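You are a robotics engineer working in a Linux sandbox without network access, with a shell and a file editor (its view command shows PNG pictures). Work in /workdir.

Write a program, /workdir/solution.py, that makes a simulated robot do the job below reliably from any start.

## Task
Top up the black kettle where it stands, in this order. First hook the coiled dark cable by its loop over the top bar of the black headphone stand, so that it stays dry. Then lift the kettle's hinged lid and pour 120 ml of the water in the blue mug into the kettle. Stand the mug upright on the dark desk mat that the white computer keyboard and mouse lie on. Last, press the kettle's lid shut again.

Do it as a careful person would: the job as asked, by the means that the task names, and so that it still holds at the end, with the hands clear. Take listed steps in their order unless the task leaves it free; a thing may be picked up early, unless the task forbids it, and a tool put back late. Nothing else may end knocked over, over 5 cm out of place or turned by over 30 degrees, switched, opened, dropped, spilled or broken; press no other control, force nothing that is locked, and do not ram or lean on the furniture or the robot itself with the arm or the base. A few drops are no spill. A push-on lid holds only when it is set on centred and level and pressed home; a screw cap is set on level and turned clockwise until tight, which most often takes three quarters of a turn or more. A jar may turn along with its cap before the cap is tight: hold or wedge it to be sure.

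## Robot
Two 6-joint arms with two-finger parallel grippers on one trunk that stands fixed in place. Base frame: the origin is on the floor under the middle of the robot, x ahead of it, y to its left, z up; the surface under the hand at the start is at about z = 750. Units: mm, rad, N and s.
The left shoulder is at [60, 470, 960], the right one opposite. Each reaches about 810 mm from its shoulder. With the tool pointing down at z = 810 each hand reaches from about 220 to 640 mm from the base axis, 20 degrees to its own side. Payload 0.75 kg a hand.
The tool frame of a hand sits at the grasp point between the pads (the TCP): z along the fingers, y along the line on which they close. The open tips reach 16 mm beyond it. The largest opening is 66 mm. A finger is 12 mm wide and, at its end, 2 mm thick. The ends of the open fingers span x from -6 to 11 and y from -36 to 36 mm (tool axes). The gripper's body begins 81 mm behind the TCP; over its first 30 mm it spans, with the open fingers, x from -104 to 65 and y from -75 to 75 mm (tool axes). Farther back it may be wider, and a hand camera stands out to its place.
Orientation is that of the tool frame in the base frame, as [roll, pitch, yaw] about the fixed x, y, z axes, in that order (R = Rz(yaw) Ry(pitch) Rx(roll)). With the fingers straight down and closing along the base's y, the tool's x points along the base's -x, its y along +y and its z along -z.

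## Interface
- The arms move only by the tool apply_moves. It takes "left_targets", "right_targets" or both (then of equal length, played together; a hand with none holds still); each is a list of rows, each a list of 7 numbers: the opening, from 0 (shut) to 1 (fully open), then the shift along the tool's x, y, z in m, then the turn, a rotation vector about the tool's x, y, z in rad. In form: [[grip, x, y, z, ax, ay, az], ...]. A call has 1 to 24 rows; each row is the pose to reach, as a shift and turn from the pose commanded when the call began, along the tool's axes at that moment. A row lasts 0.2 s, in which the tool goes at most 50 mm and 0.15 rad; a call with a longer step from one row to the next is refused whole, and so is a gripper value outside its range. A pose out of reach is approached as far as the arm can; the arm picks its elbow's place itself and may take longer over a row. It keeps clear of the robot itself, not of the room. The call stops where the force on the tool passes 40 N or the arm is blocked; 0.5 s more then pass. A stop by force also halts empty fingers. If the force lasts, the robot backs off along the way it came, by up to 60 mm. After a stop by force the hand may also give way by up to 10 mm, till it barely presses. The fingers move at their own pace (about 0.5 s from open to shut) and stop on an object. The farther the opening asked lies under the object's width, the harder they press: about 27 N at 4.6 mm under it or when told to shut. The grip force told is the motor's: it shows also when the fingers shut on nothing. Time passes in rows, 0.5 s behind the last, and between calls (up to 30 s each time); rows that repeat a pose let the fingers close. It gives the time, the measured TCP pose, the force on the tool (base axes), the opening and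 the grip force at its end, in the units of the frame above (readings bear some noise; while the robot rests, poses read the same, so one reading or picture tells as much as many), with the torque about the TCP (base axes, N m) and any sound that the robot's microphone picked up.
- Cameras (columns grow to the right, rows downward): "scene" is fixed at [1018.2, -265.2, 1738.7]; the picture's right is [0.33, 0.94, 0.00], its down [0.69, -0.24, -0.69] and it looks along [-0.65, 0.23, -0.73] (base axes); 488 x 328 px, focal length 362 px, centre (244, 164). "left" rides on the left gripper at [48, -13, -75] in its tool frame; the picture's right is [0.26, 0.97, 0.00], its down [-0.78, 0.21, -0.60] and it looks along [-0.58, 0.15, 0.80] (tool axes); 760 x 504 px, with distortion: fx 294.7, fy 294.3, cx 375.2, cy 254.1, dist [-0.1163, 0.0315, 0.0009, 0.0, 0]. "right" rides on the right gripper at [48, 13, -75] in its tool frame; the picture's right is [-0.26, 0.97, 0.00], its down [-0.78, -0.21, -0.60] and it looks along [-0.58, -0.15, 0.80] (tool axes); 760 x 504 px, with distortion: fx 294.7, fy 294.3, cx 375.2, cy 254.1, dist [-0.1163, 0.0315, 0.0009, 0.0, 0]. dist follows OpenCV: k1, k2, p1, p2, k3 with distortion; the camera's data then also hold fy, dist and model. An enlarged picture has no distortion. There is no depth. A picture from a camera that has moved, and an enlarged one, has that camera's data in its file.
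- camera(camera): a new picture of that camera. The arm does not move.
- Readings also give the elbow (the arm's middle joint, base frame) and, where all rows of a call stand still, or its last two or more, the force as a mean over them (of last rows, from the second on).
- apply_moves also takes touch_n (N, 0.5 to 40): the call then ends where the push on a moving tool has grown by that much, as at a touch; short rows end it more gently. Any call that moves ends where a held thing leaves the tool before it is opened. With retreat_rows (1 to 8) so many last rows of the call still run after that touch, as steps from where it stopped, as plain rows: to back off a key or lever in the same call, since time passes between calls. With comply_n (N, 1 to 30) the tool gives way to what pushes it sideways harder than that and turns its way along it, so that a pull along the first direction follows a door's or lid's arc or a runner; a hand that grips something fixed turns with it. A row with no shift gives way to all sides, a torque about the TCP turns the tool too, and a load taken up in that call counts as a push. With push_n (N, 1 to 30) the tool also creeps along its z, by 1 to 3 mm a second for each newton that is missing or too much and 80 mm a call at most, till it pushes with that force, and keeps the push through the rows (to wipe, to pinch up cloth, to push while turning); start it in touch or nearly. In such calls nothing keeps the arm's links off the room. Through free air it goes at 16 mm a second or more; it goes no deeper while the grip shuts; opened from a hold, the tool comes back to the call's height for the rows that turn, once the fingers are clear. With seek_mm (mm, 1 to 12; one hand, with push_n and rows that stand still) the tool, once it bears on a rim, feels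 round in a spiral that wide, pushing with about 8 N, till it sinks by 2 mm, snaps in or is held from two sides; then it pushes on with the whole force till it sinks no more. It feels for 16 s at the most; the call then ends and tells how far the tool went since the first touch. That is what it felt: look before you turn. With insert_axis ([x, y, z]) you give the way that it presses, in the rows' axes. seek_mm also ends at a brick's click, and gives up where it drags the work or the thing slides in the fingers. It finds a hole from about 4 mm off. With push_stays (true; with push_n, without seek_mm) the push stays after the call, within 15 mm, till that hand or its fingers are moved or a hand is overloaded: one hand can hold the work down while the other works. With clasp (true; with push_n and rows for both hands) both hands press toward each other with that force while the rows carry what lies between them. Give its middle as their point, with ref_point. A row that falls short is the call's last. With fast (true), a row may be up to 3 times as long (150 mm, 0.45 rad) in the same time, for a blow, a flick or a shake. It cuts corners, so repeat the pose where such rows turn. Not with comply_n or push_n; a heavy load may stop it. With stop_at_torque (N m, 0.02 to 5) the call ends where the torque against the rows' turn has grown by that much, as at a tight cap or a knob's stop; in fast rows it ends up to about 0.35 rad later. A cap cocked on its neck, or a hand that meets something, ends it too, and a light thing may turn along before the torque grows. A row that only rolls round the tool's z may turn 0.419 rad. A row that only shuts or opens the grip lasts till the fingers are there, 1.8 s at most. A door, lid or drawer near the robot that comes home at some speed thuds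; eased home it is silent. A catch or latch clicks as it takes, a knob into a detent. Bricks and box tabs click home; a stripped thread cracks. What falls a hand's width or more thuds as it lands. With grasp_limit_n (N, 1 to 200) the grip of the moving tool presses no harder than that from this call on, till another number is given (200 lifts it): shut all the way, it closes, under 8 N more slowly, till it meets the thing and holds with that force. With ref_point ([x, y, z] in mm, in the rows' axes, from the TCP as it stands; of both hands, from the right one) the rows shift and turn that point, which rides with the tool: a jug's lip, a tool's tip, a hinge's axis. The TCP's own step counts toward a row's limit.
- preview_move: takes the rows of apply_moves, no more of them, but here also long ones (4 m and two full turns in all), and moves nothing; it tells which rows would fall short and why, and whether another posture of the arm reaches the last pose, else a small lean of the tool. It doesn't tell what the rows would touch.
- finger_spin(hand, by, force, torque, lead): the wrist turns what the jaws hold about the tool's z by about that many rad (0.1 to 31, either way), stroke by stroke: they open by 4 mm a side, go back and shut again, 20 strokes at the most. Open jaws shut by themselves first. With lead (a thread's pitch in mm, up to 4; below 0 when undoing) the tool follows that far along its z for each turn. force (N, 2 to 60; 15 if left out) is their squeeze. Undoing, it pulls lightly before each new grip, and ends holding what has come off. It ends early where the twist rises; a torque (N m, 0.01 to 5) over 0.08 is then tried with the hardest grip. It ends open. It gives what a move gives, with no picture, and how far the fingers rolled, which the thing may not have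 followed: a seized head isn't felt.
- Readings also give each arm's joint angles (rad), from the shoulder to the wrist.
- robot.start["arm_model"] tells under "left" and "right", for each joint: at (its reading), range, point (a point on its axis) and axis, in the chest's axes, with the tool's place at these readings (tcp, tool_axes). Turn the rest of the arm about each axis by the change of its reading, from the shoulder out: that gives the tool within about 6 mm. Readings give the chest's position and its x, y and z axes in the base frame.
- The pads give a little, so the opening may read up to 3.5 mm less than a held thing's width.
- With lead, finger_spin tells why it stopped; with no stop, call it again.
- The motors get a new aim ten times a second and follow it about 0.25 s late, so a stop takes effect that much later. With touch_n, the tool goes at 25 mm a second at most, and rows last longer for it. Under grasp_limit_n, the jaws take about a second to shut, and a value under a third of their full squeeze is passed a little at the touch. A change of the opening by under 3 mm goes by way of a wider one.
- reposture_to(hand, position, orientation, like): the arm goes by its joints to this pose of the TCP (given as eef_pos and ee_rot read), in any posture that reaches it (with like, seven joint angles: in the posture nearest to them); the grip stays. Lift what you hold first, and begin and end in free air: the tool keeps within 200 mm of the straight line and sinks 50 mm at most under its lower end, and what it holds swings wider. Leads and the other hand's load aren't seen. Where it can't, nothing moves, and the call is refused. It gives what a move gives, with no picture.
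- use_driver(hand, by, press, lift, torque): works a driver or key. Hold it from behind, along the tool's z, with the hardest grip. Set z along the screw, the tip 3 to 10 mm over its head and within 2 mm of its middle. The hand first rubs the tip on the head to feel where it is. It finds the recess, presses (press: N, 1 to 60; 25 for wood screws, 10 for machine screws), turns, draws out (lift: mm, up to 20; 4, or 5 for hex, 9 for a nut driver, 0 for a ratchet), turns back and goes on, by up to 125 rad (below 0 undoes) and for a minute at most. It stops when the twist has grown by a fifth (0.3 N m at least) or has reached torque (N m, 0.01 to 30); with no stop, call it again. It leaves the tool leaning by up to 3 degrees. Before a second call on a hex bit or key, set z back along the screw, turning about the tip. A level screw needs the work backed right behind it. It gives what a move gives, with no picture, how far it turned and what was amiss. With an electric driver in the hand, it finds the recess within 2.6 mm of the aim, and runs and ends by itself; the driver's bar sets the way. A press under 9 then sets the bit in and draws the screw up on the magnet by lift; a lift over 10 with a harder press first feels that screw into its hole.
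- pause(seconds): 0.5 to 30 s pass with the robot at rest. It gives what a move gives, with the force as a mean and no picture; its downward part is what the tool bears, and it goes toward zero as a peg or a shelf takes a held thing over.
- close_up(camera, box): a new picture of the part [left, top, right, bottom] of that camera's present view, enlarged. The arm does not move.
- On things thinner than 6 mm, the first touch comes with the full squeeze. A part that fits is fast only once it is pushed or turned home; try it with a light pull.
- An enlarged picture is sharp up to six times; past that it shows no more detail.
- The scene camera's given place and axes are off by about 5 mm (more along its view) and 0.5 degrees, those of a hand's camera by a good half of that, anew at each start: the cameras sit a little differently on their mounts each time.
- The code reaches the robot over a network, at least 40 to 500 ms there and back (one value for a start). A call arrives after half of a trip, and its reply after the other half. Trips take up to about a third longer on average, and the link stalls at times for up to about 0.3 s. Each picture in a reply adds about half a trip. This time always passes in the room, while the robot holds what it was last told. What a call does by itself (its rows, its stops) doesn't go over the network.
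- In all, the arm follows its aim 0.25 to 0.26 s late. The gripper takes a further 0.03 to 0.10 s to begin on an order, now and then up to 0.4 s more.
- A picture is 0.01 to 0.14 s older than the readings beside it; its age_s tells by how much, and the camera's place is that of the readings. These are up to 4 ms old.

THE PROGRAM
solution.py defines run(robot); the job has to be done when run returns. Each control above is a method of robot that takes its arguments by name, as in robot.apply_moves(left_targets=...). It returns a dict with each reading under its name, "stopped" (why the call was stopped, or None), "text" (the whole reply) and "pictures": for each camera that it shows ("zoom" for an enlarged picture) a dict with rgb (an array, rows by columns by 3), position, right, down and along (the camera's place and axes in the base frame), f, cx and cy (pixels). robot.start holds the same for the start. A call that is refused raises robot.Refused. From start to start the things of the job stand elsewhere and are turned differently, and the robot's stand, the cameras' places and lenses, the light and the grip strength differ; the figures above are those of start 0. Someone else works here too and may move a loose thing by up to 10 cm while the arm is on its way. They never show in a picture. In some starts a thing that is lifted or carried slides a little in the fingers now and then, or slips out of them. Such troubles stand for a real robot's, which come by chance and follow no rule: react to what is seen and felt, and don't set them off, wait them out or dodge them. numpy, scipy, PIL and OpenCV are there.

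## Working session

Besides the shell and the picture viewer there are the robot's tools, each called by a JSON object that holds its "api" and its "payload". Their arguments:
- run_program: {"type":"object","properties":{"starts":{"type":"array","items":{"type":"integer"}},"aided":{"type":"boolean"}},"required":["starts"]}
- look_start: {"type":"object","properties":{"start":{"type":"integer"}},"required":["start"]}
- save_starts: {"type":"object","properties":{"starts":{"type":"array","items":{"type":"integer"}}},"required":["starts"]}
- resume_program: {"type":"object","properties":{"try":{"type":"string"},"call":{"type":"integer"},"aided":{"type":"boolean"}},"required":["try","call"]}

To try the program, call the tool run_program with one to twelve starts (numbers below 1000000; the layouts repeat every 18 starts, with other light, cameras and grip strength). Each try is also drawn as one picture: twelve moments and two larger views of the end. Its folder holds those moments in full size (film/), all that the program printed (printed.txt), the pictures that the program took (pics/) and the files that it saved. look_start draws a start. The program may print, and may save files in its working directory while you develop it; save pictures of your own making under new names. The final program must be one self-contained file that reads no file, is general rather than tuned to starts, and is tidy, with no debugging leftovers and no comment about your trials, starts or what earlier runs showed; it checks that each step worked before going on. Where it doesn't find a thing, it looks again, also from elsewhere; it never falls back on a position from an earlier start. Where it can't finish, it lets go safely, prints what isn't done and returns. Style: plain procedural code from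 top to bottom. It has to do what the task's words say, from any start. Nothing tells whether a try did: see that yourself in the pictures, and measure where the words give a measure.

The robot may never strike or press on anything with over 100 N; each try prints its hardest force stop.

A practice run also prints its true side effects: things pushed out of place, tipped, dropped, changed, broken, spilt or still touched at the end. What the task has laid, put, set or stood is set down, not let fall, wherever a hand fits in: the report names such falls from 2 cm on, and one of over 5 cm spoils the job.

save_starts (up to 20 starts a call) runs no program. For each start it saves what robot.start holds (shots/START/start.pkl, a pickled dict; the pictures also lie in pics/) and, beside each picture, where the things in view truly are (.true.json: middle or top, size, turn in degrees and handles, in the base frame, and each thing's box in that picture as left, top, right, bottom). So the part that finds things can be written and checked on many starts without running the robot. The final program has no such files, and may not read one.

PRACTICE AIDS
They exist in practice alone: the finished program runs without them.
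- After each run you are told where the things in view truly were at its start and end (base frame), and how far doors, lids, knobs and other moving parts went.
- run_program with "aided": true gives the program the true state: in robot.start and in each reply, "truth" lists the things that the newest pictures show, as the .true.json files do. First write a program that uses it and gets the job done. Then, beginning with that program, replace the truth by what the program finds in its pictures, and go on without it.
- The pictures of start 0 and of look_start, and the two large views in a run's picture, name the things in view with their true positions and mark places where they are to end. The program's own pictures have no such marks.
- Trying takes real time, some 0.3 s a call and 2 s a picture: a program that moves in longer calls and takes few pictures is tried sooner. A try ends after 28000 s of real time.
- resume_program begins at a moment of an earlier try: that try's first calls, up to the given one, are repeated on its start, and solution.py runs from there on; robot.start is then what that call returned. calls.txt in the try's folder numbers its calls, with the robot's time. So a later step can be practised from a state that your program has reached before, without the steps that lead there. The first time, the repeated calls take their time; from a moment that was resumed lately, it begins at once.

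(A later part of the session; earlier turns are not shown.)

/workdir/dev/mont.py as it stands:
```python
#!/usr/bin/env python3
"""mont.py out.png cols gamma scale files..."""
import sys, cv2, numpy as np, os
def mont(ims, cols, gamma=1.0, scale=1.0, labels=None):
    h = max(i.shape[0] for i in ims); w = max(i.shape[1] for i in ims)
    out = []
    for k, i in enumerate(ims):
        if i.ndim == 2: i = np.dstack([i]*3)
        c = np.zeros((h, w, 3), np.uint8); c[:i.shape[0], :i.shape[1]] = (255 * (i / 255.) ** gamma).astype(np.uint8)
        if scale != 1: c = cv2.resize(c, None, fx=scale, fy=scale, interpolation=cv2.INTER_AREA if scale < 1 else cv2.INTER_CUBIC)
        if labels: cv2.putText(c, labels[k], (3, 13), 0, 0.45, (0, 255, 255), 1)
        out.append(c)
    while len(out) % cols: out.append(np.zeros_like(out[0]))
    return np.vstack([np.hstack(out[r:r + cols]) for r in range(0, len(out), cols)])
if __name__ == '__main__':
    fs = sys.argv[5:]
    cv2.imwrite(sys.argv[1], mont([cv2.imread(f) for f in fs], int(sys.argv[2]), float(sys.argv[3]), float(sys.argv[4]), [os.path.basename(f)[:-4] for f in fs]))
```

```bash
cd /workdir; cat dev/p8_mug.py | sed -n 1,330p
```

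```text
# ---------------------------------------------------------------- the mug

TOP_UP, RIM_OPENING, TIPPING = 120.0, 44.0, 5.5 * DEG
FLOW = 0.21   # ml a second that run over the lip, for each (ml that stand above it) ** 1.5


def rim_holds(lean=28 * DEG):
    """Poses of the mug in the tool's axes when its wall is pinched from a slant, with either finger inside."""
    around, side = grid(np.arange(40, 321, 20), (-90, 90))
    return (shift(4.8, 34.3 * np.sign(side), -11.5) @ turn(Y, np.pi - lean) @ turn(Z, -side - around)
            @ shift(0, 0, -MUG_HEIGHT))


def pouring(w, arm, choices, tilts):
    """The mug's poses as it tips; a choice is the bearing, the lip's angle from the handle and the lip's least height.
    To spare the arm's reach, the lip stays nearer to the shoulder until the water runs."""
    toward, lip, least = np.moveaxis(np.asarray(choices)[..., None], -2, 0)
    above = np.maximum(np.interp(tilts, np.array([30, 45, 60, 80]) * DEG, (88, 62, 44, 30)), least)
    mouth = placed(w.things["kettle"], np.array([[-17, 0, RIM]]))[0]
    nearer = np.interp(tilts - tilts[0], np.array([0, 8, 16]) * DEG, (40, 16, 2))
    lips = mouth + np.outer(nearer, unit((arm.shoulder - mouth) * [1, 1, 0]))
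    return (shift(lips) @ turn(Z, toward) @ shift(-11 - 0.12 * above, 0, above)
            @ turn(Y, tilts) @ shift(-MUG_BORE - 2, 0, -MUG_HEIGHT) @ turn(Z, -lip))


def hidden_share(w, arm, q, mugs):
    """Share of the held mug that the arm hides from the scene camera."""
    points = placed(mugs, np.array([(x, y, z) for x, y in ((30, 0), (-30, 0), (0, 30), (0, -30)) for z in (5, 75)]))
    return behind_balls(arm_balls(arm, q), points, w.whole["scene"].pose[:3, 3]).mean(-1)


def pourings(w, arm, holds, tilts, count, near=None):
    """For poses of the mug in the hand: the best worth of pouring, and the choice for that, perhaps near another.
    A lip aside from the fingers lets the mug swivel, most of all toward the line of the fingers."""
    toward, aside, least = grid(np.arange(0, 360, 8), np.arange(-48, 49, 12), np.array([30, 55, 80, 105]) / DEG)
    best = np.full(len(holds), -np.inf), np.zeros((len(holds), 3))
    for k, (hold, tool) in enumerate(zip(holds, inverse(holds))):
        choices = np.column_stack([toward, wrap(np.arctan2(tool[1, 3], tool[0, 3]) + np.pi + aside), least])
        mugs = pouring(w, arm, choices, tilts)
        q, room = joint_path(arm, mugs @ tool)
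        liking = -np.where(aside * hold[1, 3] > 0, 3, 0.6) * aside ** 2 - (least / 170) ** 2
        worth = liking + 1.5 * ease(room, 16 * DEG) + ease(np.abs(choices[:, 1]) - 30 * DEG, 20 * DEG)
        if near is not None:
            worth -= 0.6 * np.abs(wrap(choices - near)[:, :2]).sum(1)
        tried = ranked(worth, count)
        if len(tried):
            way, load = q[tried], SimpleNamespace(name="mug", pose=hold)
            total = (worth[tried] + ease(clearance(w, arm, way, 14, load=load).min(-1) - 2, 10)
                     + 1.5 * ease(clearance(w, arm, way, 14, touched=["kettle"], load=load).min(-1) - 6, 25)
                     - hidden_share(w, arm, q[tried, -2], mugs[tried, -2]) ** 2)
            best[0][k], best[1][k] = total.max(), choices[tried[total.argmax()]]
    return best


def places_at(w, arm, spots):
    """Poses for standing the mug at those of some spots that are free, and the worth of each."""
    spots = np.column_stack([spots[:, :2], surface_height(w, spots)])
    poses = (shift(spots)[:, None] @ turn(Z, np.arange(0, 360, 20) * DEG)).reshape(-1, 4, 4)
    worth = (ease(room_left(w, arm, carried(poses, LOADS["mug"]), ["desk", "mug"]) - 8, 25)
             + 0.5 * ease(np.abs((poses[:, :3, 3] - w.mat.edge) @ w.mat.inward) - MUG_RADIUS, 50))
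    return poses[np.isfinite(worth)], worth[np.isfinite(worth)]


def on_mat(w, arm):
    along = np.arange(w.mat.ends[0] + 70, w.mat.ends[1] - 70, 30)[:, None] * np.cross(Z, w.mat.inward)
    return places_at(w, arm, np.vstack([w.mat.edge + depth * w.mat.inward + along for depth in (60, 75, 95)]))


def on_desk(w, arm, width):
    """Places between the robot and the mat, up to some way to either side."""
    spots = np.array(list(product((242, 265, 290, 320, 355, 395, 435, 475), range(-width, width + 1, 30), [DESK])))
    return places_at(w, arm, spots[(spots - w.mat.edge) @ w.mat.inward < 0])


def settings(w, arm, holds, places):
    """For poses of the mug in the hand: the best worth of standing it on one of the places, and its pose there."""
    poses = places[0] @ inverse(holds)[:, None]
    q, room = joint_path(arm, np.stack([shift(0, 0, 70) @ poses, poses], 2))
    worth = places[1] + ease(room, 20 * DEG)
    best = np.full(len(holds), -np.inf), np.zeros((len(holds), 4, 4))
    for k in range(len(holds)):
        tried = ranked(worth[k], 40)
        if len(tried):
            free = clearance(w, arm, q[k, tried], RIM_OPENING, touched=["desk"], skip=["mug"]).min(-1)
            total = worth[k, tried] + ease(free - 8, 25)
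            best[0][k], best[1][k] = total.max(), places[0][tried[total.argmax()]]
    return best


def takings(w, arm, mugs):
    """For poses of the standing mug: the worth of taking it up in each of the rim holds."""
    grasps = mugs[..., None, None, :, :] @ inverse(rim_holds())[:, None]
    q, room = joint_path(arm, shift(0, 0, np.array([0.0, 45, 95])) @ grasps)
    worth, able = ease(room, 14 * DEG), room > 0
    worth[able] += ease(clearance(w, arm, q[able][:, ::2], RIM_OPENING, skip=["mug"]).min(-1) - 4, 20)
    return worth


def relays(w, taker, uses):
    """Places between the arms from which one can take the mug, with their worth; uses: that of each hold afterwards."""
    poses, worth = on_desk(w, taker, 180)
    worth = worth + (takings(w, taker, poses) + uses).max(-1)
    return poses[np.isfinite(worth)], worth[np.isfinite(worth)]


def toward_mat(w, arm):
    """Places for an arm to leave the mug: on the mat, or else where the other arm can take it there."""
    other = other_arm(w, arm)
    direct, relayed = on_mat(w, arm), relays(w, other, settings(w, other, rim_holds(), on_mat(w, other))[0] - 0.8)
    return np.vstack([direct[0], relayed[0]]), np.r_[direct[1], relayed[1]]


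def water_in(level, tilt):
    """Millilitres in the tilted mug when the water stands at this level in its middle."""
    across = np.arange(0.25 - MUG_BORE, MUG_BORE, 0.5)
    depth = np.maximum(np.asarray(level)[..., None] - MUG_FLOOR + across * np.tan(tilt)[..., None], 0)
    return depth @ np.sqrt(MUG_BORE ** 2 - across ** 2) / 1000


def water_kept(tilt):
    return water_in(MUG_HEIGHT - MUG_BORE * np.tan(tilt), tilt)


def tilt_to_keep(water):
    """The tilt at which so many ml stand level with the lip."""
    tilts = np.arange(85, 20, -0.5) * DEG
    return np.interp(water, water_kept(tilts), tilts)


def left_after(water, tilts):
    """Millilitres that stay in the mug when it goes through tilts, one a row."""
    for before, after in zip(tilts, tilts[1:]):
        for share in np.arange(0.05, 1, 0.1):
            water = water - 0.02 * FLOW * np.maximum(water - water_kept(before + share * (after - before)), 0) ** 1.5
    return water


def sweep_to_keep(water, keep, first):
    """Tilts, one a row, that tip the mug from a first tilt and bring it back with so many ml left."""
    ramp = np.linspace(0, 1, 2 + int((tilt_to_keep(keep) - first) / TIPPING))
    rise = np.r_[ramp, np.ones(int(np.clip((water - keep) / 15, 0, 3))), ramp[-2::-1]]
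    peaks = np.arange(85 * DEG, first, -0.5 * DEG)
    return first + rise * (np.interp(keep, left_after(water, first + np.outer(rise, peaks - first)), peaks) - first)


def gauge(w):
    """Looks into the standing mug from a slant, finds its place and gives the millilitres in it."""
    arm = nearest_arm(w, "mug")
    rest(w, other_arm(w, arm))
    for bearings in (range(0, 360, 30), range(15, 360, 30), (60, 90, 120), (240, 270, 300), (150, 180, 210)):
        view = watch(w, arm, w.things["mug"][:3, 3] + MUG_HEIGHT * Z, 80, (52, 58), bearings)
        if view and not confirm(w, "mug", view):
            look_for(w, arm, "mug")
        elif view:
            view = zoom_on(w, arm.hand, w.things["mug"][:3, 3] + 55 * Z, 70)
            mug, rim, _ = fit_mug(view, w.things["mug"], (8, 4, 2, 1), (0.03, 0.03))
            level = water_level(view, mug)
            if level and rim > 0.3 and tilt_of(mug) < 6 * DEG:
                rest(w, arm)
                return water_in(level, 0.0)
    raise RuntimeError("the water in the mug can't be seen")


def side_views(w, arm, mug):
    """Enlarged views of the held mug, taken as needed: the scene camera's and, if it is tilted, the free hand's."""
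    centre, free = (mug @ shift(MUG.middle))[:3, 3], other_arm(w, arm)
    yield zoom_on(w, "scene", centre, 85)
    if tilt_of(mug) > 20 * DEG:
        view = watch(w, free, centre, 260, (5, 20, 35)) and zoom_on(w, free.hand, centre, 85)
        rest(w, free)
        yield view


def seat_mug(w, arm):
    """Fits the way that the mug sits in the fingers, with its tilt as seen from the side; tells whether it could.
    It may swivel between the pads and rock on them; the hand's own view shows only the swivel."""
    view, middle = take(w, arm.hand), shift(0, 0, MUG_HEIGHT - 10)
    guess = w.things["mug"] = view.tool @ arm.load.pose
    if arm.width < EMPTY:
        return False
    tilts, pads = (0.15, 0.004), view.tool[:3, 1]
    for side in filter(None, side_views(w, arm, guess)):
        fits = [fit_mug(side, guess, (20, 12, 6, 3, 1.5, 1)[first:], (0.15, 0.15), pads) for first in range(4)]
        mug, _, share = max(fits, key=lambda fit: fit[2])
        if share > 0.3 and abs(mug[:3, 2] @ pads) < 0.17:
            guess, tilts = shift((guess @ middle - mug @ middle)[:3, 3]) @ mug, (0.003, 0.003)
            break
    for reaches in ((10, 6, 3, 1.5), (20, 15, 10, 6, 3, 1.5)):
        mug, rim, _ = fit_mug(view, guess, reaches, tilts, pads)
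        if rim > 0.25:
            w.things["mug"], arm.load.pose = mug, inverse(view.tool) @ mug
            return True
    return False


def release_mug(w, arm, standing):
    """Opens the fingers and lifts them off the mug, which stands at about this pose."""
    grip(w, arm, RIM_OPENING)
    arm.load, w.things["mug"] = None, standing
    glide(w, arm, shift(0, 0, 70) @ tool_now(arm), 8)


def check_hold(w, arm):
    """Like seat_mug; if the fingers are empty, it also looks for where the mug has landed."""
    seated = seat_mug(w, arm)
    if arm.width < EMPTY:
        release_mug(w, arm, shift(*w.things["mug"][:2, 3], DESK))
        look_for(w, arm, "mug")
    return seated and arm.load is not None


def held_well(arm):
    """Whether the rim still lies behind the grasp point."""
    return (arm.load.pose @ shift(0, 0, MUG_HEIGHT))[2, 3] < 1


def lift_mug(w, arm):
    """Lifts the pinched mug a little, rights it and lifts it clear; tells whether it sits in the fingers then."""
    glide(w, arm, shift(0, 0, 18) @ tool_now(arm), 4)
    if not seat_mug(w, arm):
        return False
    upright = righted(w.things["mug"]) @ inverse(arm.load.pose)
    return not glide(w, arm, shift(0, 0, 40) @ upright, 8) and seat_mug(w, arm)


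def take_mug(w, arm, uses):
    """Pinches the mug's rim and lifts it; uses: the worth of each of the rim holds for what follows."""
    for _ in range(5):
        worth = takings(w, arm, w.things["mug"]) + uses
        if not np.isfinite(worth.max()):
            return False
        arm.opening = RIM_OPENING
        if close_in(w, arm, "mug", shift(0, 0, np.array([95.0, 42, 0])) @ inverse(rim_holds()[worth.argmax()])):
            standing, hold = w.things["mug"], inverse(tool_now(arm)) @ w.things["mug"]
            if 3.5 < grip(w, arm, 0) < 13:
                arm.load = SimpleNamespace(name="mug", pose=hold)
                if lift_mug(w, arm):
                    return True
                if arm.width > EMPTY:
                    glide(w, arm, standing @ inverse(arm.load.pose), 4, learn=False)
            release_mug(w, arm, standing)
        look_for(w, arm, "mug")
    raise RuntimeError("the mug can't be taken up")


def set_mug(w, arm, places):
    """Stands the held mug on one of the places, rather a near one, or else anywhere, and takes the hand off it."""
    for attempt in range(5):
        planned = arm.load.pose
        far, turned = gap(places[0], righted(w.things["mug"]))
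        (worth,), (place,) = settings(w, arm, planned[None], (places[0], places[1] - far / 900 - turned / 10))
        over = shift(0, 0, 60) @ place @ inverse(planned)
        arrived = np.isfinite(worth) and travel(w, arm, joints_for(arm, over)[0], 18)
        if not np.isfinite(worth) or attempt > 1:
            places = on_desk(w, arm, 420)
        for height, pace in ((16, 8), (-6, 2.5)):
            check_hold(w, arm)
            if not arm.load:
                return
            if not arrived or gap(planned, arm.load.pose)[1] > 25 * DEG:
                break
            stopped = glide(w, arm, shift(0, 0, height) @ place @ inverse(arm.load.pose), pace, learn=height > 0)
            if height < 0 and stopped != "out of reach":
                return release_mug(w, arm, place)
            arrived = not stopped
    raise RuntimeError("there is no way to set the mug down")


def kettle_stays(w, arm):
    """Whether the kettle is still open and where it was, as the scene camera or else the free hand sees it."""
    def same():
        return gap(kettle, w.things["kettle"])[0] < 15 and w.lid > lid - 12 * DEG
    kettle, lid = w.things["kettle"], w.lid
    view = from_afar(w, "kettle", 40)
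    if not (view and fit_kettle(w, view) and same()):
        w.things["kettle"], w.lid = kettle, lid
        see_lid(w, other_arm(w, arm))
        rest(w, other_arm(w, arm))
    if not same():
        return False
    w.things["kettle"], w.lid = kettle, lid
    return True


def over_kettle(w, arm, tilts, choice):
    """Brings the mug to the kettle's mouth at the first tilt, in legs, as it may shift in the fingers.
    Gives the choice of `pouring`, or None if the mug had better be taken anew."""
    least = None
    for _ in range(7):
        planned = arm.load.pose
        (worth,), (choice,) = pourings(w, arm, planned[None], tilts, 400, choice)
        least = least or min(worth - 1, -2)
        goal = joints_for(arm, pouring(w, arm, choice, tilts)[0] @ inverse(planned))[0]
        path = route(w, arm, goal) if worth > least and held_well(arm) and w.lid > LID_WIDE else None
        if path is None:
            return None
        tilt = tilt_of(w.things["mug"])
        steep = mug_tilt(arm, path) > max(tilt + 20 * DEG, 27 * DEG)
        stopped = follow(w, arm, path[:steep.argmax()] if steep.any() else path, 18 if tilt < 20 * DEG else 10)
        if not check_hold(w, arm):
            return None
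        as_planned = tilt_of(inverse(planned) @ arm.load.pose) < 4 * DEG and gap(planned, arm.load.pose)[1] < 13 * DEG
        if kettle_stays(w, arm) and as_planned and not stopped and not steep.any():
            return choice
    return None


def pour(w, arm, tilts, water, wanted):
    """Pours some of the water in brisk sweeps, as a stream that dies away would cling to the mug's side.
    The second sweep makes up for how the mug has shifted during the first.
    Gives the share of the sweeps that were begun."""
    goal, choice, tools = water - wanted, None, []
    keeps = [goal + wanted / 2, goal] if wanted > 75 else [goal]
    for number, keep in enumerate(keeps):
        choice = over_kettle(w, arm, tilts, choice)
        if choice is None:
            return number / len(keeps)
        water = left_after(water, [tilt_of(tool @ arm.load.pose) for tool in tools])
        tools = pouring(w, arm, choice, sweep_to_keep(water, keep, tilts[0])) @ inverse(arm.load.pose)
        path, room = joint_path(arm, tools)
        if room < -3 * DEG or glide(w, arm, tools[0], 5):
            return number / len(keeps)
        note(w, w.robot.pause(seconds=1.5))
        if play(w, arm, path[1:]):
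            glide(w, arm, tools[0], 30)
            return (number + 1) / len(keeps)
    return 1.0


def take_to_pour(w, tilts):
```

```bash
cd /workdir; cat dev/p8_mug.py | sed -n 330,400p; cat dev/p9_run.py; cat dev/p1_arm.py
```

```text
def take_to_pour(w, tilts):
    """Takes the mug with the arm that pours best, if need be from a better place.
    Gives the arm and the places where it may leave the mug."""
    near, ways = nearest_arm(w, "mug"), []
    for arm in w.arms.values():
        ends = toward_mat(w, arm)
        uses = 2 * pourings(w, arm, rim_holds(24 * DEG), tilts, 150)[0] + settings(w, arm, rim_holds(), ends)[0]
        ways.append(((takings(w, arm, w.things["mug"]) + uses).max(), arm, uses, ends, None))
        places = relays(w, arm, uses)
        worth = takings(w, near, w.things["mug"]) + settings(w, near, rim_holds(), places)[0]
        ways.append((worth.max() - 0.6, arm, uses, ends, places))
    worth, arm, uses, ends, places = max(ways, key=lambda way: way[0])
    if not np.isfinite(worth):
        raise RuntimeError("neither arm can pour into the kettle")
    if places:
        move_mug(w, near, places)
        rest(w, near)
    see_lid(w, arm)
    if w.lid < LID_WIDE:
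        open_lid(w)
    take_mug(w, arm, uses)
    return arm, ends


def move_mug(w, arm, places):
    if take_mug(w, arm, settings(w, arm, rim_holds(), places)[0]):
        set_mug(w, arm, places)


def top_up(w):
    """What leaves the mug counts as poured only as far as the sweeps account for it."""
    water, poured = gauge(w), 0.0
    for _ in range(6):
        wanted, made = TOP_UP - poured, 0.0
        if water < wanted + 15:
            raise RuntimeError("there is too little water in the mug")
        tilts = np.linspace(min(tilt_to_keep(water) - 7 * DEG, 42 * DEG), tilt_to_keep(water - wanted) + 6 * DEG, 5)
        arm, ends = take_to_pour(w, tilts)
        if arm.load:
            made = pour(w, arm, tilts, water, wanted)
        if arm.load:
            set_mug(w, arm, ends if made == 1 and held_well(arm) else on_desk(w, arm, 420))
        before, water = water, gauge(w)
        poured += min(before - water, made * (wanted + 20))
        if poured > TOP_UP - 8:
            print(f"poured {poured:.0f} ml")
            return
    raise RuntimeError(f"only {poured:.0f} ml are poured")


def mug_to_mat(w):
    for _ in range(5):
        if (w.things["mug"][:3, 3] - w.mat.edge) @ w.mat.inward > MUG_RADIUS:
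            return
        worths = {hand: (takings(w, arm, w.things["mug"]) + settings(w, arm, rim_holds(), toward_mat(w, arm))[0]).max()
                  for hand, arm in w.arms.items()}
        arm = w.arms[max(worths, key=worths.get)]
        move_mug(w, arm, toward_mat(w, arm))
        gauge(w)
    raise RuntimeError("the mug doesn't get onto the mat")


# ---------------------------------------------------------------- the job

def let_go(w, arm):
    """Sets down whatever the hand holds and takes it away."""
    if has(arm, "mug") and arm.width > EMPTY:
        set_mug(w, arm, on_desk(w, arm, 420))
    elif has(arm, "cable") and arm.width > EMPTY:
        lying = w.things["cable"] @ inverse(arm.load.pose)
        over = joints_for(arm, shift(0, 0, 70) @ lying)[0]
        if not travel(w, arm, over, 30) or glide(w, arm, shift(0, 0, 2) @ lying, 8):
            raise RuntimeError("there is no way to lay the cable down")
    arm.load = None
    if arm.opening == 0 and arm.width > EMPTY:
        grip(w, arm, COIL_OPENING)
        glide(w, arm, tool_now(arm) @ shift(0, 0, -50))
    rest(w, arm)


def run(robot):
    steps = [(survey, None), (find_things, None), (hang_cable, "hang the cable"), (open_lid, "open the lid"),
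             (top_up, "pour the water"), (mug_to_mat, "stand the mug on the mat"), (shut_lid, "shut the lid")]
    w = make_world(robot)
    for number, (step, _) in enumerate(steps):
        try:
            step(w)
        except Exception as error:
            print(f"{error}; not done: " + ", ".join(words for _, words in steps[number:] if words))
            break
    else:
        print("done")
    for arm in w.arms.values():
        try:
            let_go(w, arm)
        except Exception as error:
            print(f"the {arm.hand} hand stays where it is: {error}")
"""Hook the cable on the stand, open the kettle, pour 120 ml, stand the mug on the mat, shut the lid.

The arms are first calibrated against the scene camera on the pattern of the desk. The things are
found by fitting their outlines to the pictures, and every move is planned clear of them.
Units: mm, rad, ml. Poses are 4 x 4 matrices; most functions take whole arrays of them.
"""
from itertools import product
from types import SimpleNamespace

import cv2
import numpy as np
from scipy import ndimage
from scipy.spatial.transform import Rotation

HANDS = ("left", "right")
X, Y, Z = np.eye(3)
DEG = np.pi / 180
DESK = 750.0


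# ---------------------------------------------------------------- geometry

def unit(v):
    return v / np.maximum(np.linalg.norm(v, axis=-1, keepdims=True), 1e-9)


def heading(angle):
    """The level direction at an angle from x."""
    return np.stack([np.cos(angle), np.sin(angle), np.zeros_like(angle)], -1)


def wrap(angle):
    return (angle + np.pi) % (2 * np.pi) - np.pi


def turn(axis, angle):
    """Pose that turns about an axis through the origin."""
    k = np.cross(np.eye(3), np.asarray(axis)[..., None, :])
    angle = np.asarray(angle, float)[..., None, None]
    rotation = np.eye(3) + np.sin(angle) * k + (1 - np.cos(angle)) * (k @ k)
    out = np.zeros(rotation.shape[:-2] + (4, 4))
    out[..., :3, :3], out[..., 3, 3] = rotation, 1
    return out


def shift(x, y=None, z=None):
    """Pose that shifts by a vector, or by three parts."""
    v = np.asarray(x, float) if y is None else np.stack(np.broadcast_arrays(x, y, z), -1)
    out = np.tile(np.eye(4), v.shape[:-1] + (1, 1))
    out[..., :3, 3] = v
    return out


def twist(x):
    """Pose from a rotation vector and a shift."""
    return shift(x[3:]) @ turn(unit(x[:3]), np.linalg.norm(x[:3]))


def inverse(pose):
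    out = np.array(pose)
    out[..., :3, :3] = np.swapaxes(pose[..., :3, :3], -1, -2)
    out[..., :3, 3:] = -out[..., :3, :3] @ pose[..., :3, 3:]
    return out


def placed(pose, points):
    return points @ np.swapaxes(pose[..., :3, :3], -1, -2) + pose[..., None, :3, 3]


def gap(a, b):
    """Distance and angle between poses."""
    cosine = ((a[..., :3, :3] * b[..., :3, :3]).sum((-1, -2)) - 1) / 2
    return np.linalg.norm(a[..., :3, 3] - b[..., :3, 3], axis=-1), np.arccos(np.clip(cosine, -1, 1))


def between(a, b):
    """Close poses along the straight way from a to b."""
    far, turned = gap(a, b)
    s = np.linspace(0, 1, int(max(far / 5, 30 * turned)) + 2)
    spin = Rotation.from_matrix(a[:3, :3].T @ b[:3, :3]).as_rotvec()
    return shift(np.outer(s, b[:3, 3] - a[:3, 3])) @ a @ turn(unit(spin), s * np.linalg.norm(spin))


def least_squares(errors, start, spread, outlier, rounds=5):
    """Robust Gauss-Newton fit that keeps the unknowns within about `spread` of zero."""
    x, spread = np.array(start, float), np.asarray(spread, float)
    for _ in range(rounds):
        e = errors(x)
        slope = np.column_stack([errors(x + 1e-3 * step) - e for step in np.diag(spread)]) * 1e3
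        weighted = slope.T / (1 + (e / outlier) ** 2)
        x -= spread * np.linalg.solve(weighted @ slope + np.eye(len(x)), weighted @ e + x / spread)
    return x


# ---------------------------------------------------------------- arms

JOINTS = [0, 1, 3, 4, 5, 6]
PLAY = np.array([0.22, 0.95, 0.45, 0.18, 0.2, 0.32]) * DEG   # half the lag that friction leaves in a joint
DROOP = np.array([0, 0.2, 0.09, 0.7, 0.5, 0]) * DEG          # sag for each N m of the arm's own weight
FULL_OPEN, EMPTY = 66.0, 2.5                                 # the fingers' widest opening, and less than any hold


def make_arm(start, hand):
    """An arm's measures from the robot's model of it, and its state."""
    model = start["arm_model"][hand]
    points, ranges = np.array(model["point"]), np.array(model["range"])[JOINTS]
    upper = points[3] - points[1]
    outward = np.cross(model["axis"][1], Z)
    return SimpleNamespace(
        hand=hand, side=np.sign(model["axis"][0][2]), low=ranges[:, 0], high=ranges[:, 1],
        shoulder=np.round(start["chest position"]) + points[1], upper=np.linalg.norm(upper),
        crank=np.arctan2(upper @ outward, upper[2]) - model["at"][1],
        fore=np.linalg.norm(points[5] - points[3]), reach=np.linalg.norm(model["tcp"] - points[5]),
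        offsets=np.zeros(6), mount=np.eye(4), order=None, lean=np.zeros(6), bias=np.zeros(6),
        opening=FULL_OPEN, load=None)


def links(arm, q):
    """Frames at the shoulder, the elbow and the wrist, and the tool's pose."""
    q = np.moveaxis(q, -1, 0)
    shoulder = shift(arm.shoulder) @ turn(Z, arm.side * q[0]) @ turn(Y, q[1] + arm.crank)
    elbow = shoulder @ shift(0, 0, arm.upper) @ turn(Y, q[2] - arm.crank)
    wrist = elbow @ shift(0, 0, arm.fore) @ turn(Z, arm.side * q[3]) @ turn(Y, q[4])
    return shoulder, elbow, wrist, wrist @ shift(0, 0, arm.reach) @ turn(Z, arm.side * q[5])


def tool_at(arm, q):
    return links(arm, q)[3]


def joints_for(arm, pose):
    """Joint angles for tool poses, and how far each keeps from any limit (below 0: out of reach)."""
    wrist = pose[..., :3, 3] - arm.reach * pose[..., :3, 2] - arm.shoulder
    swing = np.arctan2(wrist[..., 1], wrist[..., 0])
    out = np.hypot(wrist[..., 0], wrist[..., 1])
    cosine = ((wrist ** 2).sum(-1) - arm.upper ** 2 - arm.fore ** 2) / (2 * arm.upper * arm.fore)
    bend = np.arccos(np.clip(cosine, -1, 1))
    rise = np.arctan2(out, wrist[..., 2]) - np.arctan2(arm.fore * np.sin(bend), arm.upper + arm.fore * np.cos(bend))
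    r = inverse(turn(Z, swing) @ turn(Y, rise + bend)) @ pose
    q = np.stack([arm.side * swing, rise - arm.crank, bend + arm.crank,
                  arm.side * np.arctan2(r[..., 1, 2], r[..., 0, 2]), np.arccos(np.clip(r[..., 2, 2], -1, 1)),
                  arm.side * np.arctan2(r[..., 2, 1], -r[..., 2, 0])], -1)
    return q, joint_room(arm, q)


def joint_room(arm, q):
    """Least angle left to a joint's end, to a stretched elbow or to a straight wrist."""
    ends = np.minimum(q - arm.low, arm.high - q).min(-1) - 4 * DEG
    return np.minimum.reduce([ends, (q[..., 2] - arm.crank - 40 * DEG) / 1.2, q[..., 4] - 14 * DEG,
                              100 * DEG - np.abs(q[..., 0])])


def droop(arm, q):
    """How far the arm's own weight pulls each joint off its order."""
    shoulder, elbow, wrist, _ = links(arm, q)
    s, e, w = (frame[..., :3, 3] / 1000 for frame in (shoulder, elbow, wrist))
    hand = w + 0.07 * wrist[..., :3, 2]
    at_wrist = np.cross(hand - w, -8.8 * Z)
    at_elbow = np.cross(hand - e, -8.8 * Z) + np.cross((w - e) / 2, -6.9 * Z)
    at_shoulder = at_elbow + np.cross(e - s, -19.6 * Z)
    pairs = [(at_shoulder, Z), (at_shoulder, shoulder[..., :3, 1]), (at_elbow, shoulder[..., :3, 1]),
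             (at_wrist, arm.side * elbow[..., :3, 2]), (at_wrist, wrist[..., :3, 1]), (at_wrist, wrist[..., :3, 2])]
    return DROOP * np.stack([(torque * axis).sum(-1) for torque, axis in pairs], -1)


def note(w, reply):
    """Keeps the newest readings."""
    for arm in w.arms.values():
        if arm.hand + "_eef_pos" not in reply:
            continue
        arm.read = shift(reply[arm.hand + "_eef_pos"])
        arm.read[:3, :3] = Rotation.from_euler("xyz", reply[arm.hand + "_ee_rot"]).as_matrix()
        arm.motors = np.array(reply[arm.hand + "_joint angles"])[JOINTS]
        arm.width = reply[arm.hand + "_width"]
    return reply


def joints_now(arm):
    return arm.motors + arm.offsets


def true_tool(arm, motors, read):
    """A pose as the motors read it, put right by the joints' offsets."""
    return tool_at(arm, motors + arm.offsets) @ inverse(tool_at(arm, motors)) @ read


def tool_now(arm):
    return true_tool(arm, arm.motors, arm.read)


def anchor(w, arm):
    """Orders the arm to where it is, so that the pose that rows count from is known."""
    arm.order = arm.motors - droop(arm, arm.motors) - arm.bias
    arm.lean = np.zeros(6)
    pose = tool_at(arm, arm.order)
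    note(w, w.robot.reposture_to(hand=arm.hand, position=pose[:3, 3].tolist(),
                                 orientation=Rotation.from_matrix(pose[:3, :3]).as_euler("xyz").tolist(),
                                 like=np.insert(arm.order, 2, 0).tolist()))


def send(w, arm, orders, **options):
    """Plays motor angles as rows; tells why they were stopped, if they were."""
    way = [arm.order]
    for q in orders:
        poses = tool_at(arm, np.linspace(way[-1], q, 9))
        far, turned = gap(poses[:-1], poses[1:])
        way.extend(np.linspace(way[-1], q, int(8 * max(far.max() / 46, turned.max() / 0.14)) + 2)[1:])
    for first in range(1, len(way), 24):
        steps = inverse(tool_at(arm, arm.order)) @ tool_at(arm, np.array(way[first:first + 24]))
        rows = np.column_stack([np.full(len(steps), arm.opening / FULL_OPEN), steps[:, :3, 3] / 1000,
                                Rotation.from_matrix(steps[:, :3, :3]).as_rotvec()])
        reply = note(w, w.robot.apply_moves(**{arm.hand + "_targets": rows.tolist()}, **options))
        arm.order = way[first + len(steps) - 1]
        if reply["stopped"]:
            anchor(w, arm)
            return reply["stopped"]
    return None


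def play(w, arm, path, **options):
    """Goes to one joint goal a row, leading each joint by its friction and sag."""
    goals, orders = np.vstack([joints_now(arm), path]) - arm.offsets, []
    for before, goal in zip(goals, goals[1:]):
        arm.lean = np.clip(arm.lean + (goal - before) / (0.15 * DEG), -1, 1)
        orders.append(goal - droop(arm, goal) - arm.bias + PLAY * arm.lean)
    return send(w, arm, orders, **options)


def follow(w, arm, path, pace=30.0, learn=True, **options):
    """Follows a dense joint path at up to `pace` mm a row; in free air it learns from where it comes to rest."""
    path = np.vstack([joints_now(arm), path])
    poses = tool_at(arm, path)
    far, turned = gap(poses[:-1], poses[1:])
    length = np.r_[0, np.cumsum(np.maximum.reduce([far, 250 * turned, 200 * np.abs(np.diff(path, axis=0)).max(1)]))]
    calls = int(length[-1] / (pace * 13)) + 1
    count = max(3, int(1.6 * length[-1] / calls / pace) + 1)
    progress = (1 - np.cos(np.pi * np.arange(1, count + 1) / count)) / 2
    for call in range(calls):
        marks = (call + progress) * length[-1] / calls
        goals = np.column_stack([np.interp(marks, length, column) for column in path.T])
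        stopped = play(w, arm, goals, **options)
        if stopped:
            return stopped
        if learn:
            arm.bias += 0.7 * (joints_now(arm) - goals[-1]) * (np.abs(arm.lean) > 0.9)
    return None


def grip(w, arm, opening, **options):
    """Moves the fingers alone and gives the width that they reach."""
    arm.opening = opening
    send(w, arm, [arm.order] * 3, **options)
    return arm.width
```

```bash
cd /workdir/dev; cat t110.py; python3 t110.py 040_start104 040_start107 040_start125; cat e6.py
```

```text
from u import *
import re
def sweeps(run):
    d = run_dir(run); L = pickle.load(open(d + '/log.pkl', 'rb')); S = pickle.load(open(d + '/shots.pkl', 'rb'))
    w = load(run, 'find_things.pkl')
    G = [(int(m.group(1)), float(m.group(2))) for m in re.finditer(r'\[(\d+)\] gauge.*?-> ([\d.]+)', open(d + '/trace.txt').read())]
    for i, (name, kw, r, _) in enumerate(L):
        if name != 'pause' or L[i + 1][0] != 'apply_moves': continue
        kw = L[i + 1][1]; h = 'left' if 'left_targets' in kw else 'right'; arm = w.arms[h]
        for e in L[i - 1:i + 1]: note(w, e[2])
        rows = np.array(kw[h + '_targets']); q0 = joints_now(arm); t0 = tool_now(arm)
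        tools = np.array([t0 @ shift(r_[1:4] * 1000) @ turn(unit(r_[4:]), np.linalg.norm(r_[4:])) for r_ in rows])
        after = [v for v in S if v.call > i and v.loads[h]]
        pre = after[0].loads[h][1]
        post = next((v.loads[h][1] for v in after if not np.allclose(v.loads[h][1], pre)), pre)
        tp, tq = tilt_of(tools @ pre), tilt_of(tools @ post)
        k = tp.argmax(); m = tools[k] @ pre
        down = (inverse(m)[:3, :3] @ -Z); tl = inverse(pre)
        aside = wrap(np.arctan2(down[1], down[0]) - np.arctan2(tl[1, 3], tl[0, 3]) - np.pi) * np.sign(pre[1, 3])
        q, room = joints_for(arm, tools[k])
        g0 = [g for c, g in G if c < i][-1]; g1 = ([g for c, g in G if c > i] + [np.nan])[0]
        print(f"{os.path.basename(d)} {i} {h[0]} rows {len(rows)} dt {L[i + 1][2]['time'] - L[i][2]['time']:.1f} peak {tp.max() / DEG:.1f} post {tq.max() / DEG:.1f} aside {aside / DEG:.0f} room {room / DEG:.0f} dq", np.round((q - q0) / DEG).astype(int), f"water {g0:.0f} -> {g1:.0f} static {tilt_to_keep(g1) / DEG:.1f} model {left_after(g0, np.r_[tilt_of(t0 @ pre), tp]):.0f} {left_after(g0, np.r_[tilt_of(t0 @ post), tq]):.0f}")
for run in sys.argv[1:]: sweeps(run)
040_start104 111 l rows 11 dt 2.9 peak 64.3 post 62.8 aside -15 room 12 dq [  0  -3  12  35 -21 -40] water 180 -> 88 static 65.4 model 119 127
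040_start104 118 l rows 16 dt 3.8 peak 78.8 post 74.9 aside -15 room 12 dq [  0  -5  21  89 -19 -97] water 180 -> 88 static 65.4 model 53 69
040_start104 160 l rows 15 dt 3.6 peak 82.0 post 84.3 aside -13 room 22 dq [  0  -6  21  75 -11 -87] water 88 -> 79 static 67.0 model 47 40
040_start104 202 l rows 14 dt 3.5 peak 78.7 post 80.2 aside -13 room 20 dq [  0  -5  21  71 -14 -83] water 79 -> 78 static 67.4 model 55 50
040_start104 244 l rows 14 dt 3.3 peak 79.0 post 74.9 aside -26 room 15 dq [  0  -4  21  85 -16 -93] water 78 -> 75 static 67.9 model 54 65
040_start104 286 l rows 13 dt 3.2 peak 81.2 post 75.9 aside -15 room 15 dq [  0  -6  24  88 -19 -98] water 75 -> 74 static 68.1 model 53 66
040_start104 328 l rows 14 dt 3.4 peak 83.1 post 85.1 aside -13 room 22 dq [  0  -6  22  77 -11 -90] water 74 -> 72 static 68.5 model 48 42
040_start107 145 r rows 11 dt 3.2 peak 62.8 post 61.9 aside -35 room 35 dq [  6   9   1 -31   8  22] water 182 -> 92 static 64.6 model 126 131
040_start107 152 r rows 15 dt 4.0 peak 75.6 post 78.3 aside -35 room 32 dq [  9  10   6 -45  16  31] water 182 -> 92 static 64.6 model 66 55
040_start107 192 r rows 14 dt 3.7 peak 75.4 post 74.8 aside -35 room 32 dq [ 10   7   7 -45  10  30] water 92 -> 66 static 69.8 model 64 66
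040_start125 161 r rows 11 dt 2.9 peak 63.2 post 62.5 aside -24 room 36 dq [  7   8   2 -35   9  27] water 182 -> 59 static 71.1 model 124 128
040_start125 168 r rows 15 dt 3.7 peak 74.9 post 75.7 aside -22 room 33 dq [ 10  12   6 -49  18  35] water 182 -> 59 static 71.1 model 69 65
def traced(name, show=None):
    f = globals()[name]
    def g(*a, **k):
        t0 = time.process_time(); r = f(*a, **k)
        print('  ' * 2, f'[{len(ROBOT.log) - 1}] {name}', *[x for x in a if isinstance(x, (str, float, int))], *[x.hand for x in a if hasattr(x, 'hand')], '->', show(r, *a, **k) if show else r, f'({time.process_time() - t0:.1f}s)')
        return r
    globals()[name] = g
def tr(name):
    t = truth_pose(ROBOT, name)
    return t and {k: t[k] for k in ('centre', 'top', 'yaw', 'tilt', 'now') if k in t}
def sup(w, name, view): return round(support([view], parts_of(w, name, w.things[name]), blockers_for(w, name), 1.5), 2)
def trace_all():
    traced('confirm', lambda r, w, name, view: (r, sup(w, name, view), xyyaw(w.things[name]), round(w.things[name][2, 3], 1), tr(name)))
    traced('search', lambda r, w, name, *a: (r[0] is not None and xyyaw(r[0]), round(r[1], 2), tr(name)))
    traced('refit', lambda r, w, name, view: (view.camera, r is not None, r is not None and np.round([support([view], parts_of(w, name, r), blockers_for(w, name), 1.5), *gap(r, w.things[name])], 2)))
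    traced('calibrate'); traced('find_mat', lambda r, w: r and (r.edge, r.inward, r.ends))
    traced('travel'); traced('watch', lambda r, *a, **k: r is not None)
    traced('glide', lambda r, w, arm, poses, *a, **k: (r, 'off', tool_now(arm)[:3, 3] - np.reshape(poses, (-1, 4, 4))[-1][:3, 3], 'F', ROBOT.last.get(arm.hand + '_force'), 'w', arm.width))
    traced('grip'); traced('hanging_support'); traced('gauge'); traced('water_level')
    traced('fit_mug', lambda r, view, *a: (view.camera, round(view.f), round(tilt_of(r[0]) / DEG, 1), np.array(r[1:])))
    traced('seat_cable', lambda r, arm, view: (r, round(support([view], [(CABLE, view.tool @ arm.load.pose)], (), 1.5), 2), arm.load.pose[:3, 3], arm.load.pose[:3, 2], tr('cable')))
    traced('seat_mug', lambda r, w, arm: (r, round(tilt_of(w.things['mug']) / DEG, 1), placed(arm.load.pose, np.array([[0, 0, 95.]]))[0].round(), arm.load.pose[:3, 2], 'w', arm.width, 'bend', round((arm.motors[2] - arm.crank) / DEG), 'F', round(np.linalg.norm(ROBOT.last[arm.hand + '_force'])), tr('mug')))
    traced('fit_kettle', lambda r, w, view: (r, sup(w, 'kettle', view), xyyaw(w.things['kettle']), round(w.lid / DEG, 1), tr('lid')))
    traced('pourings', lambda r, *a: (round(r[0].max(), 2), r[1][r[0].argmax()] / [DEG, DEG, 1])); traced('settings', lambda r, *a: (round(r[0].max(), 2), xyyaw(r[1][r[0].argmax()]))); traced('swings', lambda r, *a: (round(r[0], 2), r[1] is not None and r[1] / DEG))
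    traced('plan_cable', lambda r, *a: r is not None and r[:3, 2])
    traced('over_kettle', lambda r, *a: r is not None)
    for name in ('take_mug', 'pour', 'set_mug'):
        def after(f, name=name):
            def g(w, *a):
                r = f(w, *a); checkpoint(w, name); return r
            return g
        globals()[name] = after(globals()[name])
    traced('play', lambda r, w, arm, path, **k: (r, ROBOT.log[-1][2]['time'] - ROBOT.log[-2][2]['time'], len(path))) if 0 else None
    traced('sweep_to_keep', lambda r, *a: round(r.max() / DEG, 1))
    f = globals()['take']
    def keep(w, *a):
        v = f(w, *a); v.call = len(ROBOT.log) - 1; SHOTS.append(v); v.things = dict(w.things); v.lid = w.lid
        v.loads = {h: arm.load and (arm.load.name, arm.load.pose) for h, arm in w.arms.items()}
        return v
    globals()['take'] = keep
SHOTS = []
def run(robot):
    global ROBOT
    robot = ROBOT = Recorder(robot)
    trace_all()
    sys.stdout = open('trace.txt', 'w', buffering=1)
    w = restore(robot, RESUME) if RESUME else make_world(robot)
    try:
        for step in STEPS:
            print('==', step); globals()[step](w)
            if step != 'survey': checkpoint(w, step)
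    except Exception:
        traceback.print_exc(file=sys.stdout); checkpoint(w, 'fail')
    finally:
        robot.save(); sys.stdout.close(); sys.stdout = sys.__stdout__
        print(''.join(l for l in open('trace.txt') if l.startswith(('poured', 'Runtime', 'Refused')) or 'Error' in l))
        for v in SHOTS: v.cache = {}
        pickle.dump([v for v in SHOTS if not any(v is u for u in w.views)], open('shots.pkl', 'wb'))
```

```bash
cd /workdir/dev; cat rec.py; cat u.py; cat pr.sh; ls ../runs | tail -15; ls ../runs/040_start104 | head -50; sed -n 150,165p ../runs/040_start104/calls.txt | cut -c1-200
```

```text
# ======================= development only
import pickle, time, sys, traceback
np.set_printoptions(suppress=True, linewidth=200, precision=2)
class Recorder:
    def __init__(self, robot):
        self.robot, self.start, self.Refused, self.log = robot, robot.start, robot.Refused, []
        self.truth = {}
        self.keep('start', {}, robot.start)
    def keep(self, name, kw, r):
        self.last = {**self.__dict__.get('last', {}), **r}
        for t in r.get('truth', []): self.truth[t['name'] + (' top' if 'top' in t else '')] = t
        self.log.append((name, kw, {k: v for k, v in r.items() if k not in ('pictures', 'scene', 'left', 'right', 'zoom')},
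                         {c: {k: v for k, v in p.items() if k != 'rgb'} for c, p in r.get('pictures', {}).items()}))
    def __getattr__(self, name):
        def call(**kw):
            r = getattr(self.robot, name)(**kw)
            self.keep(name, kw, r)
            if r.get('stopped'): print('  STOP call', len(self.log) - 1, r['stopped'])
            for line in r['text'].split('\n'):
                if 'sound' in line or 'hear' in line: print('  SOUND call', len(self.log) - 1, line)
            return r
        return call
    def save(self):
        pickle.dump(self.log, open('log.pkl', 'wb'))
def dump_world(w, name):
    d = {k: v for k, v in vars(w).items() if k != 'robot'}
    for v in w.views: v.cache = {}
    pickle.dump(d, open(name, 'wb'))
def truth_pose(robot, name):
    key = {'cable': 'coiled cable', 'stand': 'headphone stand top', 'lid': 'kettle lid'}.get(name, name)
    t = robot.truth.get(key)
    return {k: v for k, v in t.items() if k in ('centre', 'top', 'yaw', 'tilt', 'now', 'foot_top_z', 'pivot') or k not in ('name', 'size', 'box', 'handles', 'moves', 'axis', 'shut_open')} if t else None
def status(w, arm, label, *names):
    r = w.robot.last; h = arm.hand
    print(f'[{len(w.robot.log) - 1}]', label, 't', r.get('time'), 'tcp', tool_now(arm)[:3, 3], 'F', r.get(h + '_force'), 'T', r.get(h + '_wrist_torque'), 'w', arm.width, r.get(h + '_finger_force'), *[truth_pose(w.robot, n) for n in names])
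def checkpoint(w, name):
    print('CHECKPOINT', name, 'call', len(w.robot.log) - 1)
    w.truth = w.robot.truth
    dump_world(w, name + '.pkl')
def restore(robot, path):
    w = SimpleNamespace(**pickle.load(open(path, 'rb'))); w.robot = robot
    robot.truth.update({k: v for k, v in w.truth.items() if k not in robot.truth})
    return w
def xyyaw(p): return np.array([p[0, 3], p[1, 3], np.arctan2(p[1, 0], p[0, 0]) / DEG])
import pickle, sys, os, glob, time, json
from sol import *
from mont import mont
np.set_printoptions(suppress=True, linewidth=200, precision=3)
def load(run, name='world.pkl'):
    return SimpleNamespace(**pickle.load(open(sorted(glob.glob(f'/workdir/runs/{run}*'))[0] + '/' + name, 'rb')))
def show(ims, cols=2, gamma=0.6, scale=1.0, name='m', labels=None):
    cv2.imwrite(f'/workdir/pics/{name}.png', mont([np.clip(i, 0, 255).astype(np.uint8)[..., ::-1] if i.ndim == 3 else np.clip(i, 0, 255).astype(np.uint8) for i in ims], cols, gamma, scale, labels))
def dots(view, pts, colour=(0, 255, 0), im=None, r=0):
    im = view.rgb.copy() if im is None else im
    px, seen = project(view, np.reshape(pts, (-1, 3)))
    for u, v in px[seen]:
        if r: cv2.circle(im, (int(round(u)), int(round(v))), r, colour, -1)
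        else: im[int(round(v)), int(round(u))] = colour
    return im
def plane(view, origin, a, b, ra, rb, res=0.4, tick=20, gamma=0.55):
    """picture on the plane origin + s*a + t*b; s to the right, t up"""
    s = np.arange(ra[0], ra[1], res); t = np.arange(rb[1], rb[0], -res)
    P = origin + s[None, :, None] * a + t[:, None, None] * b
    px, seen = project(view, P)
    im = (255 * (sample(view.rgb, px) / 255.) ** gamma * seen[..., None]).astype(np.uint8)
    ov = im.copy()
    for v in range(int(np.ceil(ra[0] / tick)) * tick, int(ra[1]), tick):
        x = int(round((v - ra[0]) / res)); cv2.line(ov, (x, 0), (x, len(t)), (0, 255, 255), 1); cv2.putText(im, str(v), (x + 1, len(t) - 3), 0, 0.35, (255, 255, 0), 1)
    for v in range(int(np.ceil(rb[0] / tick)) * tick, int(rb[1]), tick):
        y = int(round((rb[1] - v) / res)); cv2.line(ov, (0, y), (len(s), y), (0, 255, 255), 1); cv2.putText(im, str(v), (1, y - 2), 0, 0.35, (255, 255, 0), 1)
    return cv2.addWeighted(im, 0.8, ov, 0.2, 0)
def true_poses(tr):
    out = {}
    def at(p, yaw): return shift(p[0], p[1], DESK) @ turn(Z, yaw * DEG)
    if 'kettle' in tr:
        out['kettle'] = at(tr['kettle']['centre'], tr['kettle']['yaw']) @ shift(-31.5, 0, 0)
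    if 'mug' in tr:
        out['mug'] = at(tr['mug']['centre'], tr['mug']['yaw'])
    if 'coiled cable' in tr:
        out['cable'] = at(tr['coiled cable']['centre'], tr['coiled cable']['yaw'])
    if 'headphone stand top' in tr:
        out['stand'] = at(tr['headphone stand top']['top'], tr['headphone stand top']['yaw'] - 90)
    return out
def draw(view, parts, blockers=(), gamma=0.6, colour=(0, 255, 0)):
    im = (255 * (view.rgb / 255.) ** gamma).astype(np.uint8)
    for shape, pose in parts:
        for u, v in visible_outline(view, shape, pose, blockers)[1]: cv2.circle(im, (int(round(u)), int(round(v))), 1, colour, -1)
    return im
def xyyaw(p): return np.array([p[0, 3], p[1, 3], np.arctan2(p[1, 0], p[0, 0]) / DEG])
OFF = {'kettle': 0, 'mug': -19, 'stand': -10.5, 'cable': -22}
def truth_of(tr): return {k: p @ shift(OFF[k], 0, 0) for k, p in true_poses(tr).items()}
def at_shot(run, ckpt, call):
    """world as it was at one of the program's pictures"""
    w = load(run, ckpt + '.pkl')
    S = pickle.load(open(sorted(glob.glob(f'/workdir/runs/{run}*'))[0] + '/shots.pkl', 'rb'))
    L = pickle.load(open(sorted(glob.glob(f'/workdir/runs/{run}*'))[0] + '/log.pkl', 'rb'))
    v = next(v for v in S if v.call == call)
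    w.things, w.lid = dict(v.things), v.lid
    for h, arm in w.arms.items():
        arm.load = v.loads[h] and SimpleNamespace(name=v.loads[h][0], pose=v.loads[h][1])
        if arm.load: arm.opening = 0
    for e in L[:call + 1]: note(w, e[2])
    return w, v
def run_dir(run): return (glob.glob(f'/workdir/runs/{run}') or sorted(glob.glob(f'/workdir/runs/{run}*')))[0]
def each_shot(run):
    """(w, view, next view's things, log) at each of a run's pictures"""
    d = run_dir(run)
    ck = [c for c in ('fail', 'shut_lid', 'open_lid', 'hang_cable', 'find_things') if os.path.exists(f'{d}/{c}.pkl')][0]
    w = SimpleNamespace(**pickle.load(open(f'{d}/{ck}.pkl', 'rb')))
    S = pickle.load(open(d + '/shots.pkl', 'rb')); L = pickle.load(open(d + '/log.pkl', 'rb'))
    at = 0
    for k, v in enumerate(S):
        for e in L[at:v.call + 1]: note(w, e[2])
        at = v.call
        w.things, w.lid = dict(v.things), v.lid
        for h, arm in w.arms.items():
            arm.load = v.loads[h] and SimpleNamespace(name=v.loads[h][0], pose=v.loads[h][1])
        v.screen = np.vstack([in_the_way(arm, v.camera) for arm in w.arms.values()])
        yield w, v, S[min(k + 1, len(S) - 1)], L
#!/bin/bash
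d=/workdir/runs/$1; [ -d $d ] || d=$(ls -d /workdir/runs/$1* | head -1); f=$d/trace.txt; [ -f $f ] || f=$d/printed.txt
sed -E "s/np\.float64\(([^)]*)\)/\1/g; s/array\(//g; s/\]\)/]/g; s/np\.True_/T/g; s/np\.False_/F/g; s/ +/ /g; s/\.0([],}])/\1/g; s/'//g; s/ \(0\.[0-9]s\)//; s/\(the readings are from.*measured one//; s/the force on the tool passed its limit/force/; s/([0-9]{2,}\.[0-9])[0-9]*/\1/g; s/centre: //; s/yaw: //; s/tilt: /t/; s/None, off, //; s/, / /g; s/\[ /[/g" $f | cut -c1-200
039_start95
039_start96
039_start97
039_start98
039_start99
040_start103
040_start104
040_start105
040_start106
040_start107
040_start108
040_start125
040_start126
040_start143
040_start144
calls.txt
fail.pkl
film
film.png
find_things.pkl
hang_cable.pkl
log.pkl
open_lid.pkl
pics
pour.pkl
printed.txt
set_mug.pkl
shots.pkl
solution.py
take_mug.pkl
trace.txt
150 386.2 s apply_moves
151 390.5 s apply_moves
152 390.6 s camera
153 390.7 s close_up
154 391.1 s close_up
155 395.4 s apply_moves
156 395.5 s camera
157 395.6 s close_up
158 396.0 s close_up
159 397.5 s apply_moves
160 399.5 s pause
161 403.1 s apply_moves
162 408.9 s apply_moves
163 413.5 s apply_moves
164 413.6 s camera
165 413.7 s close_up
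```

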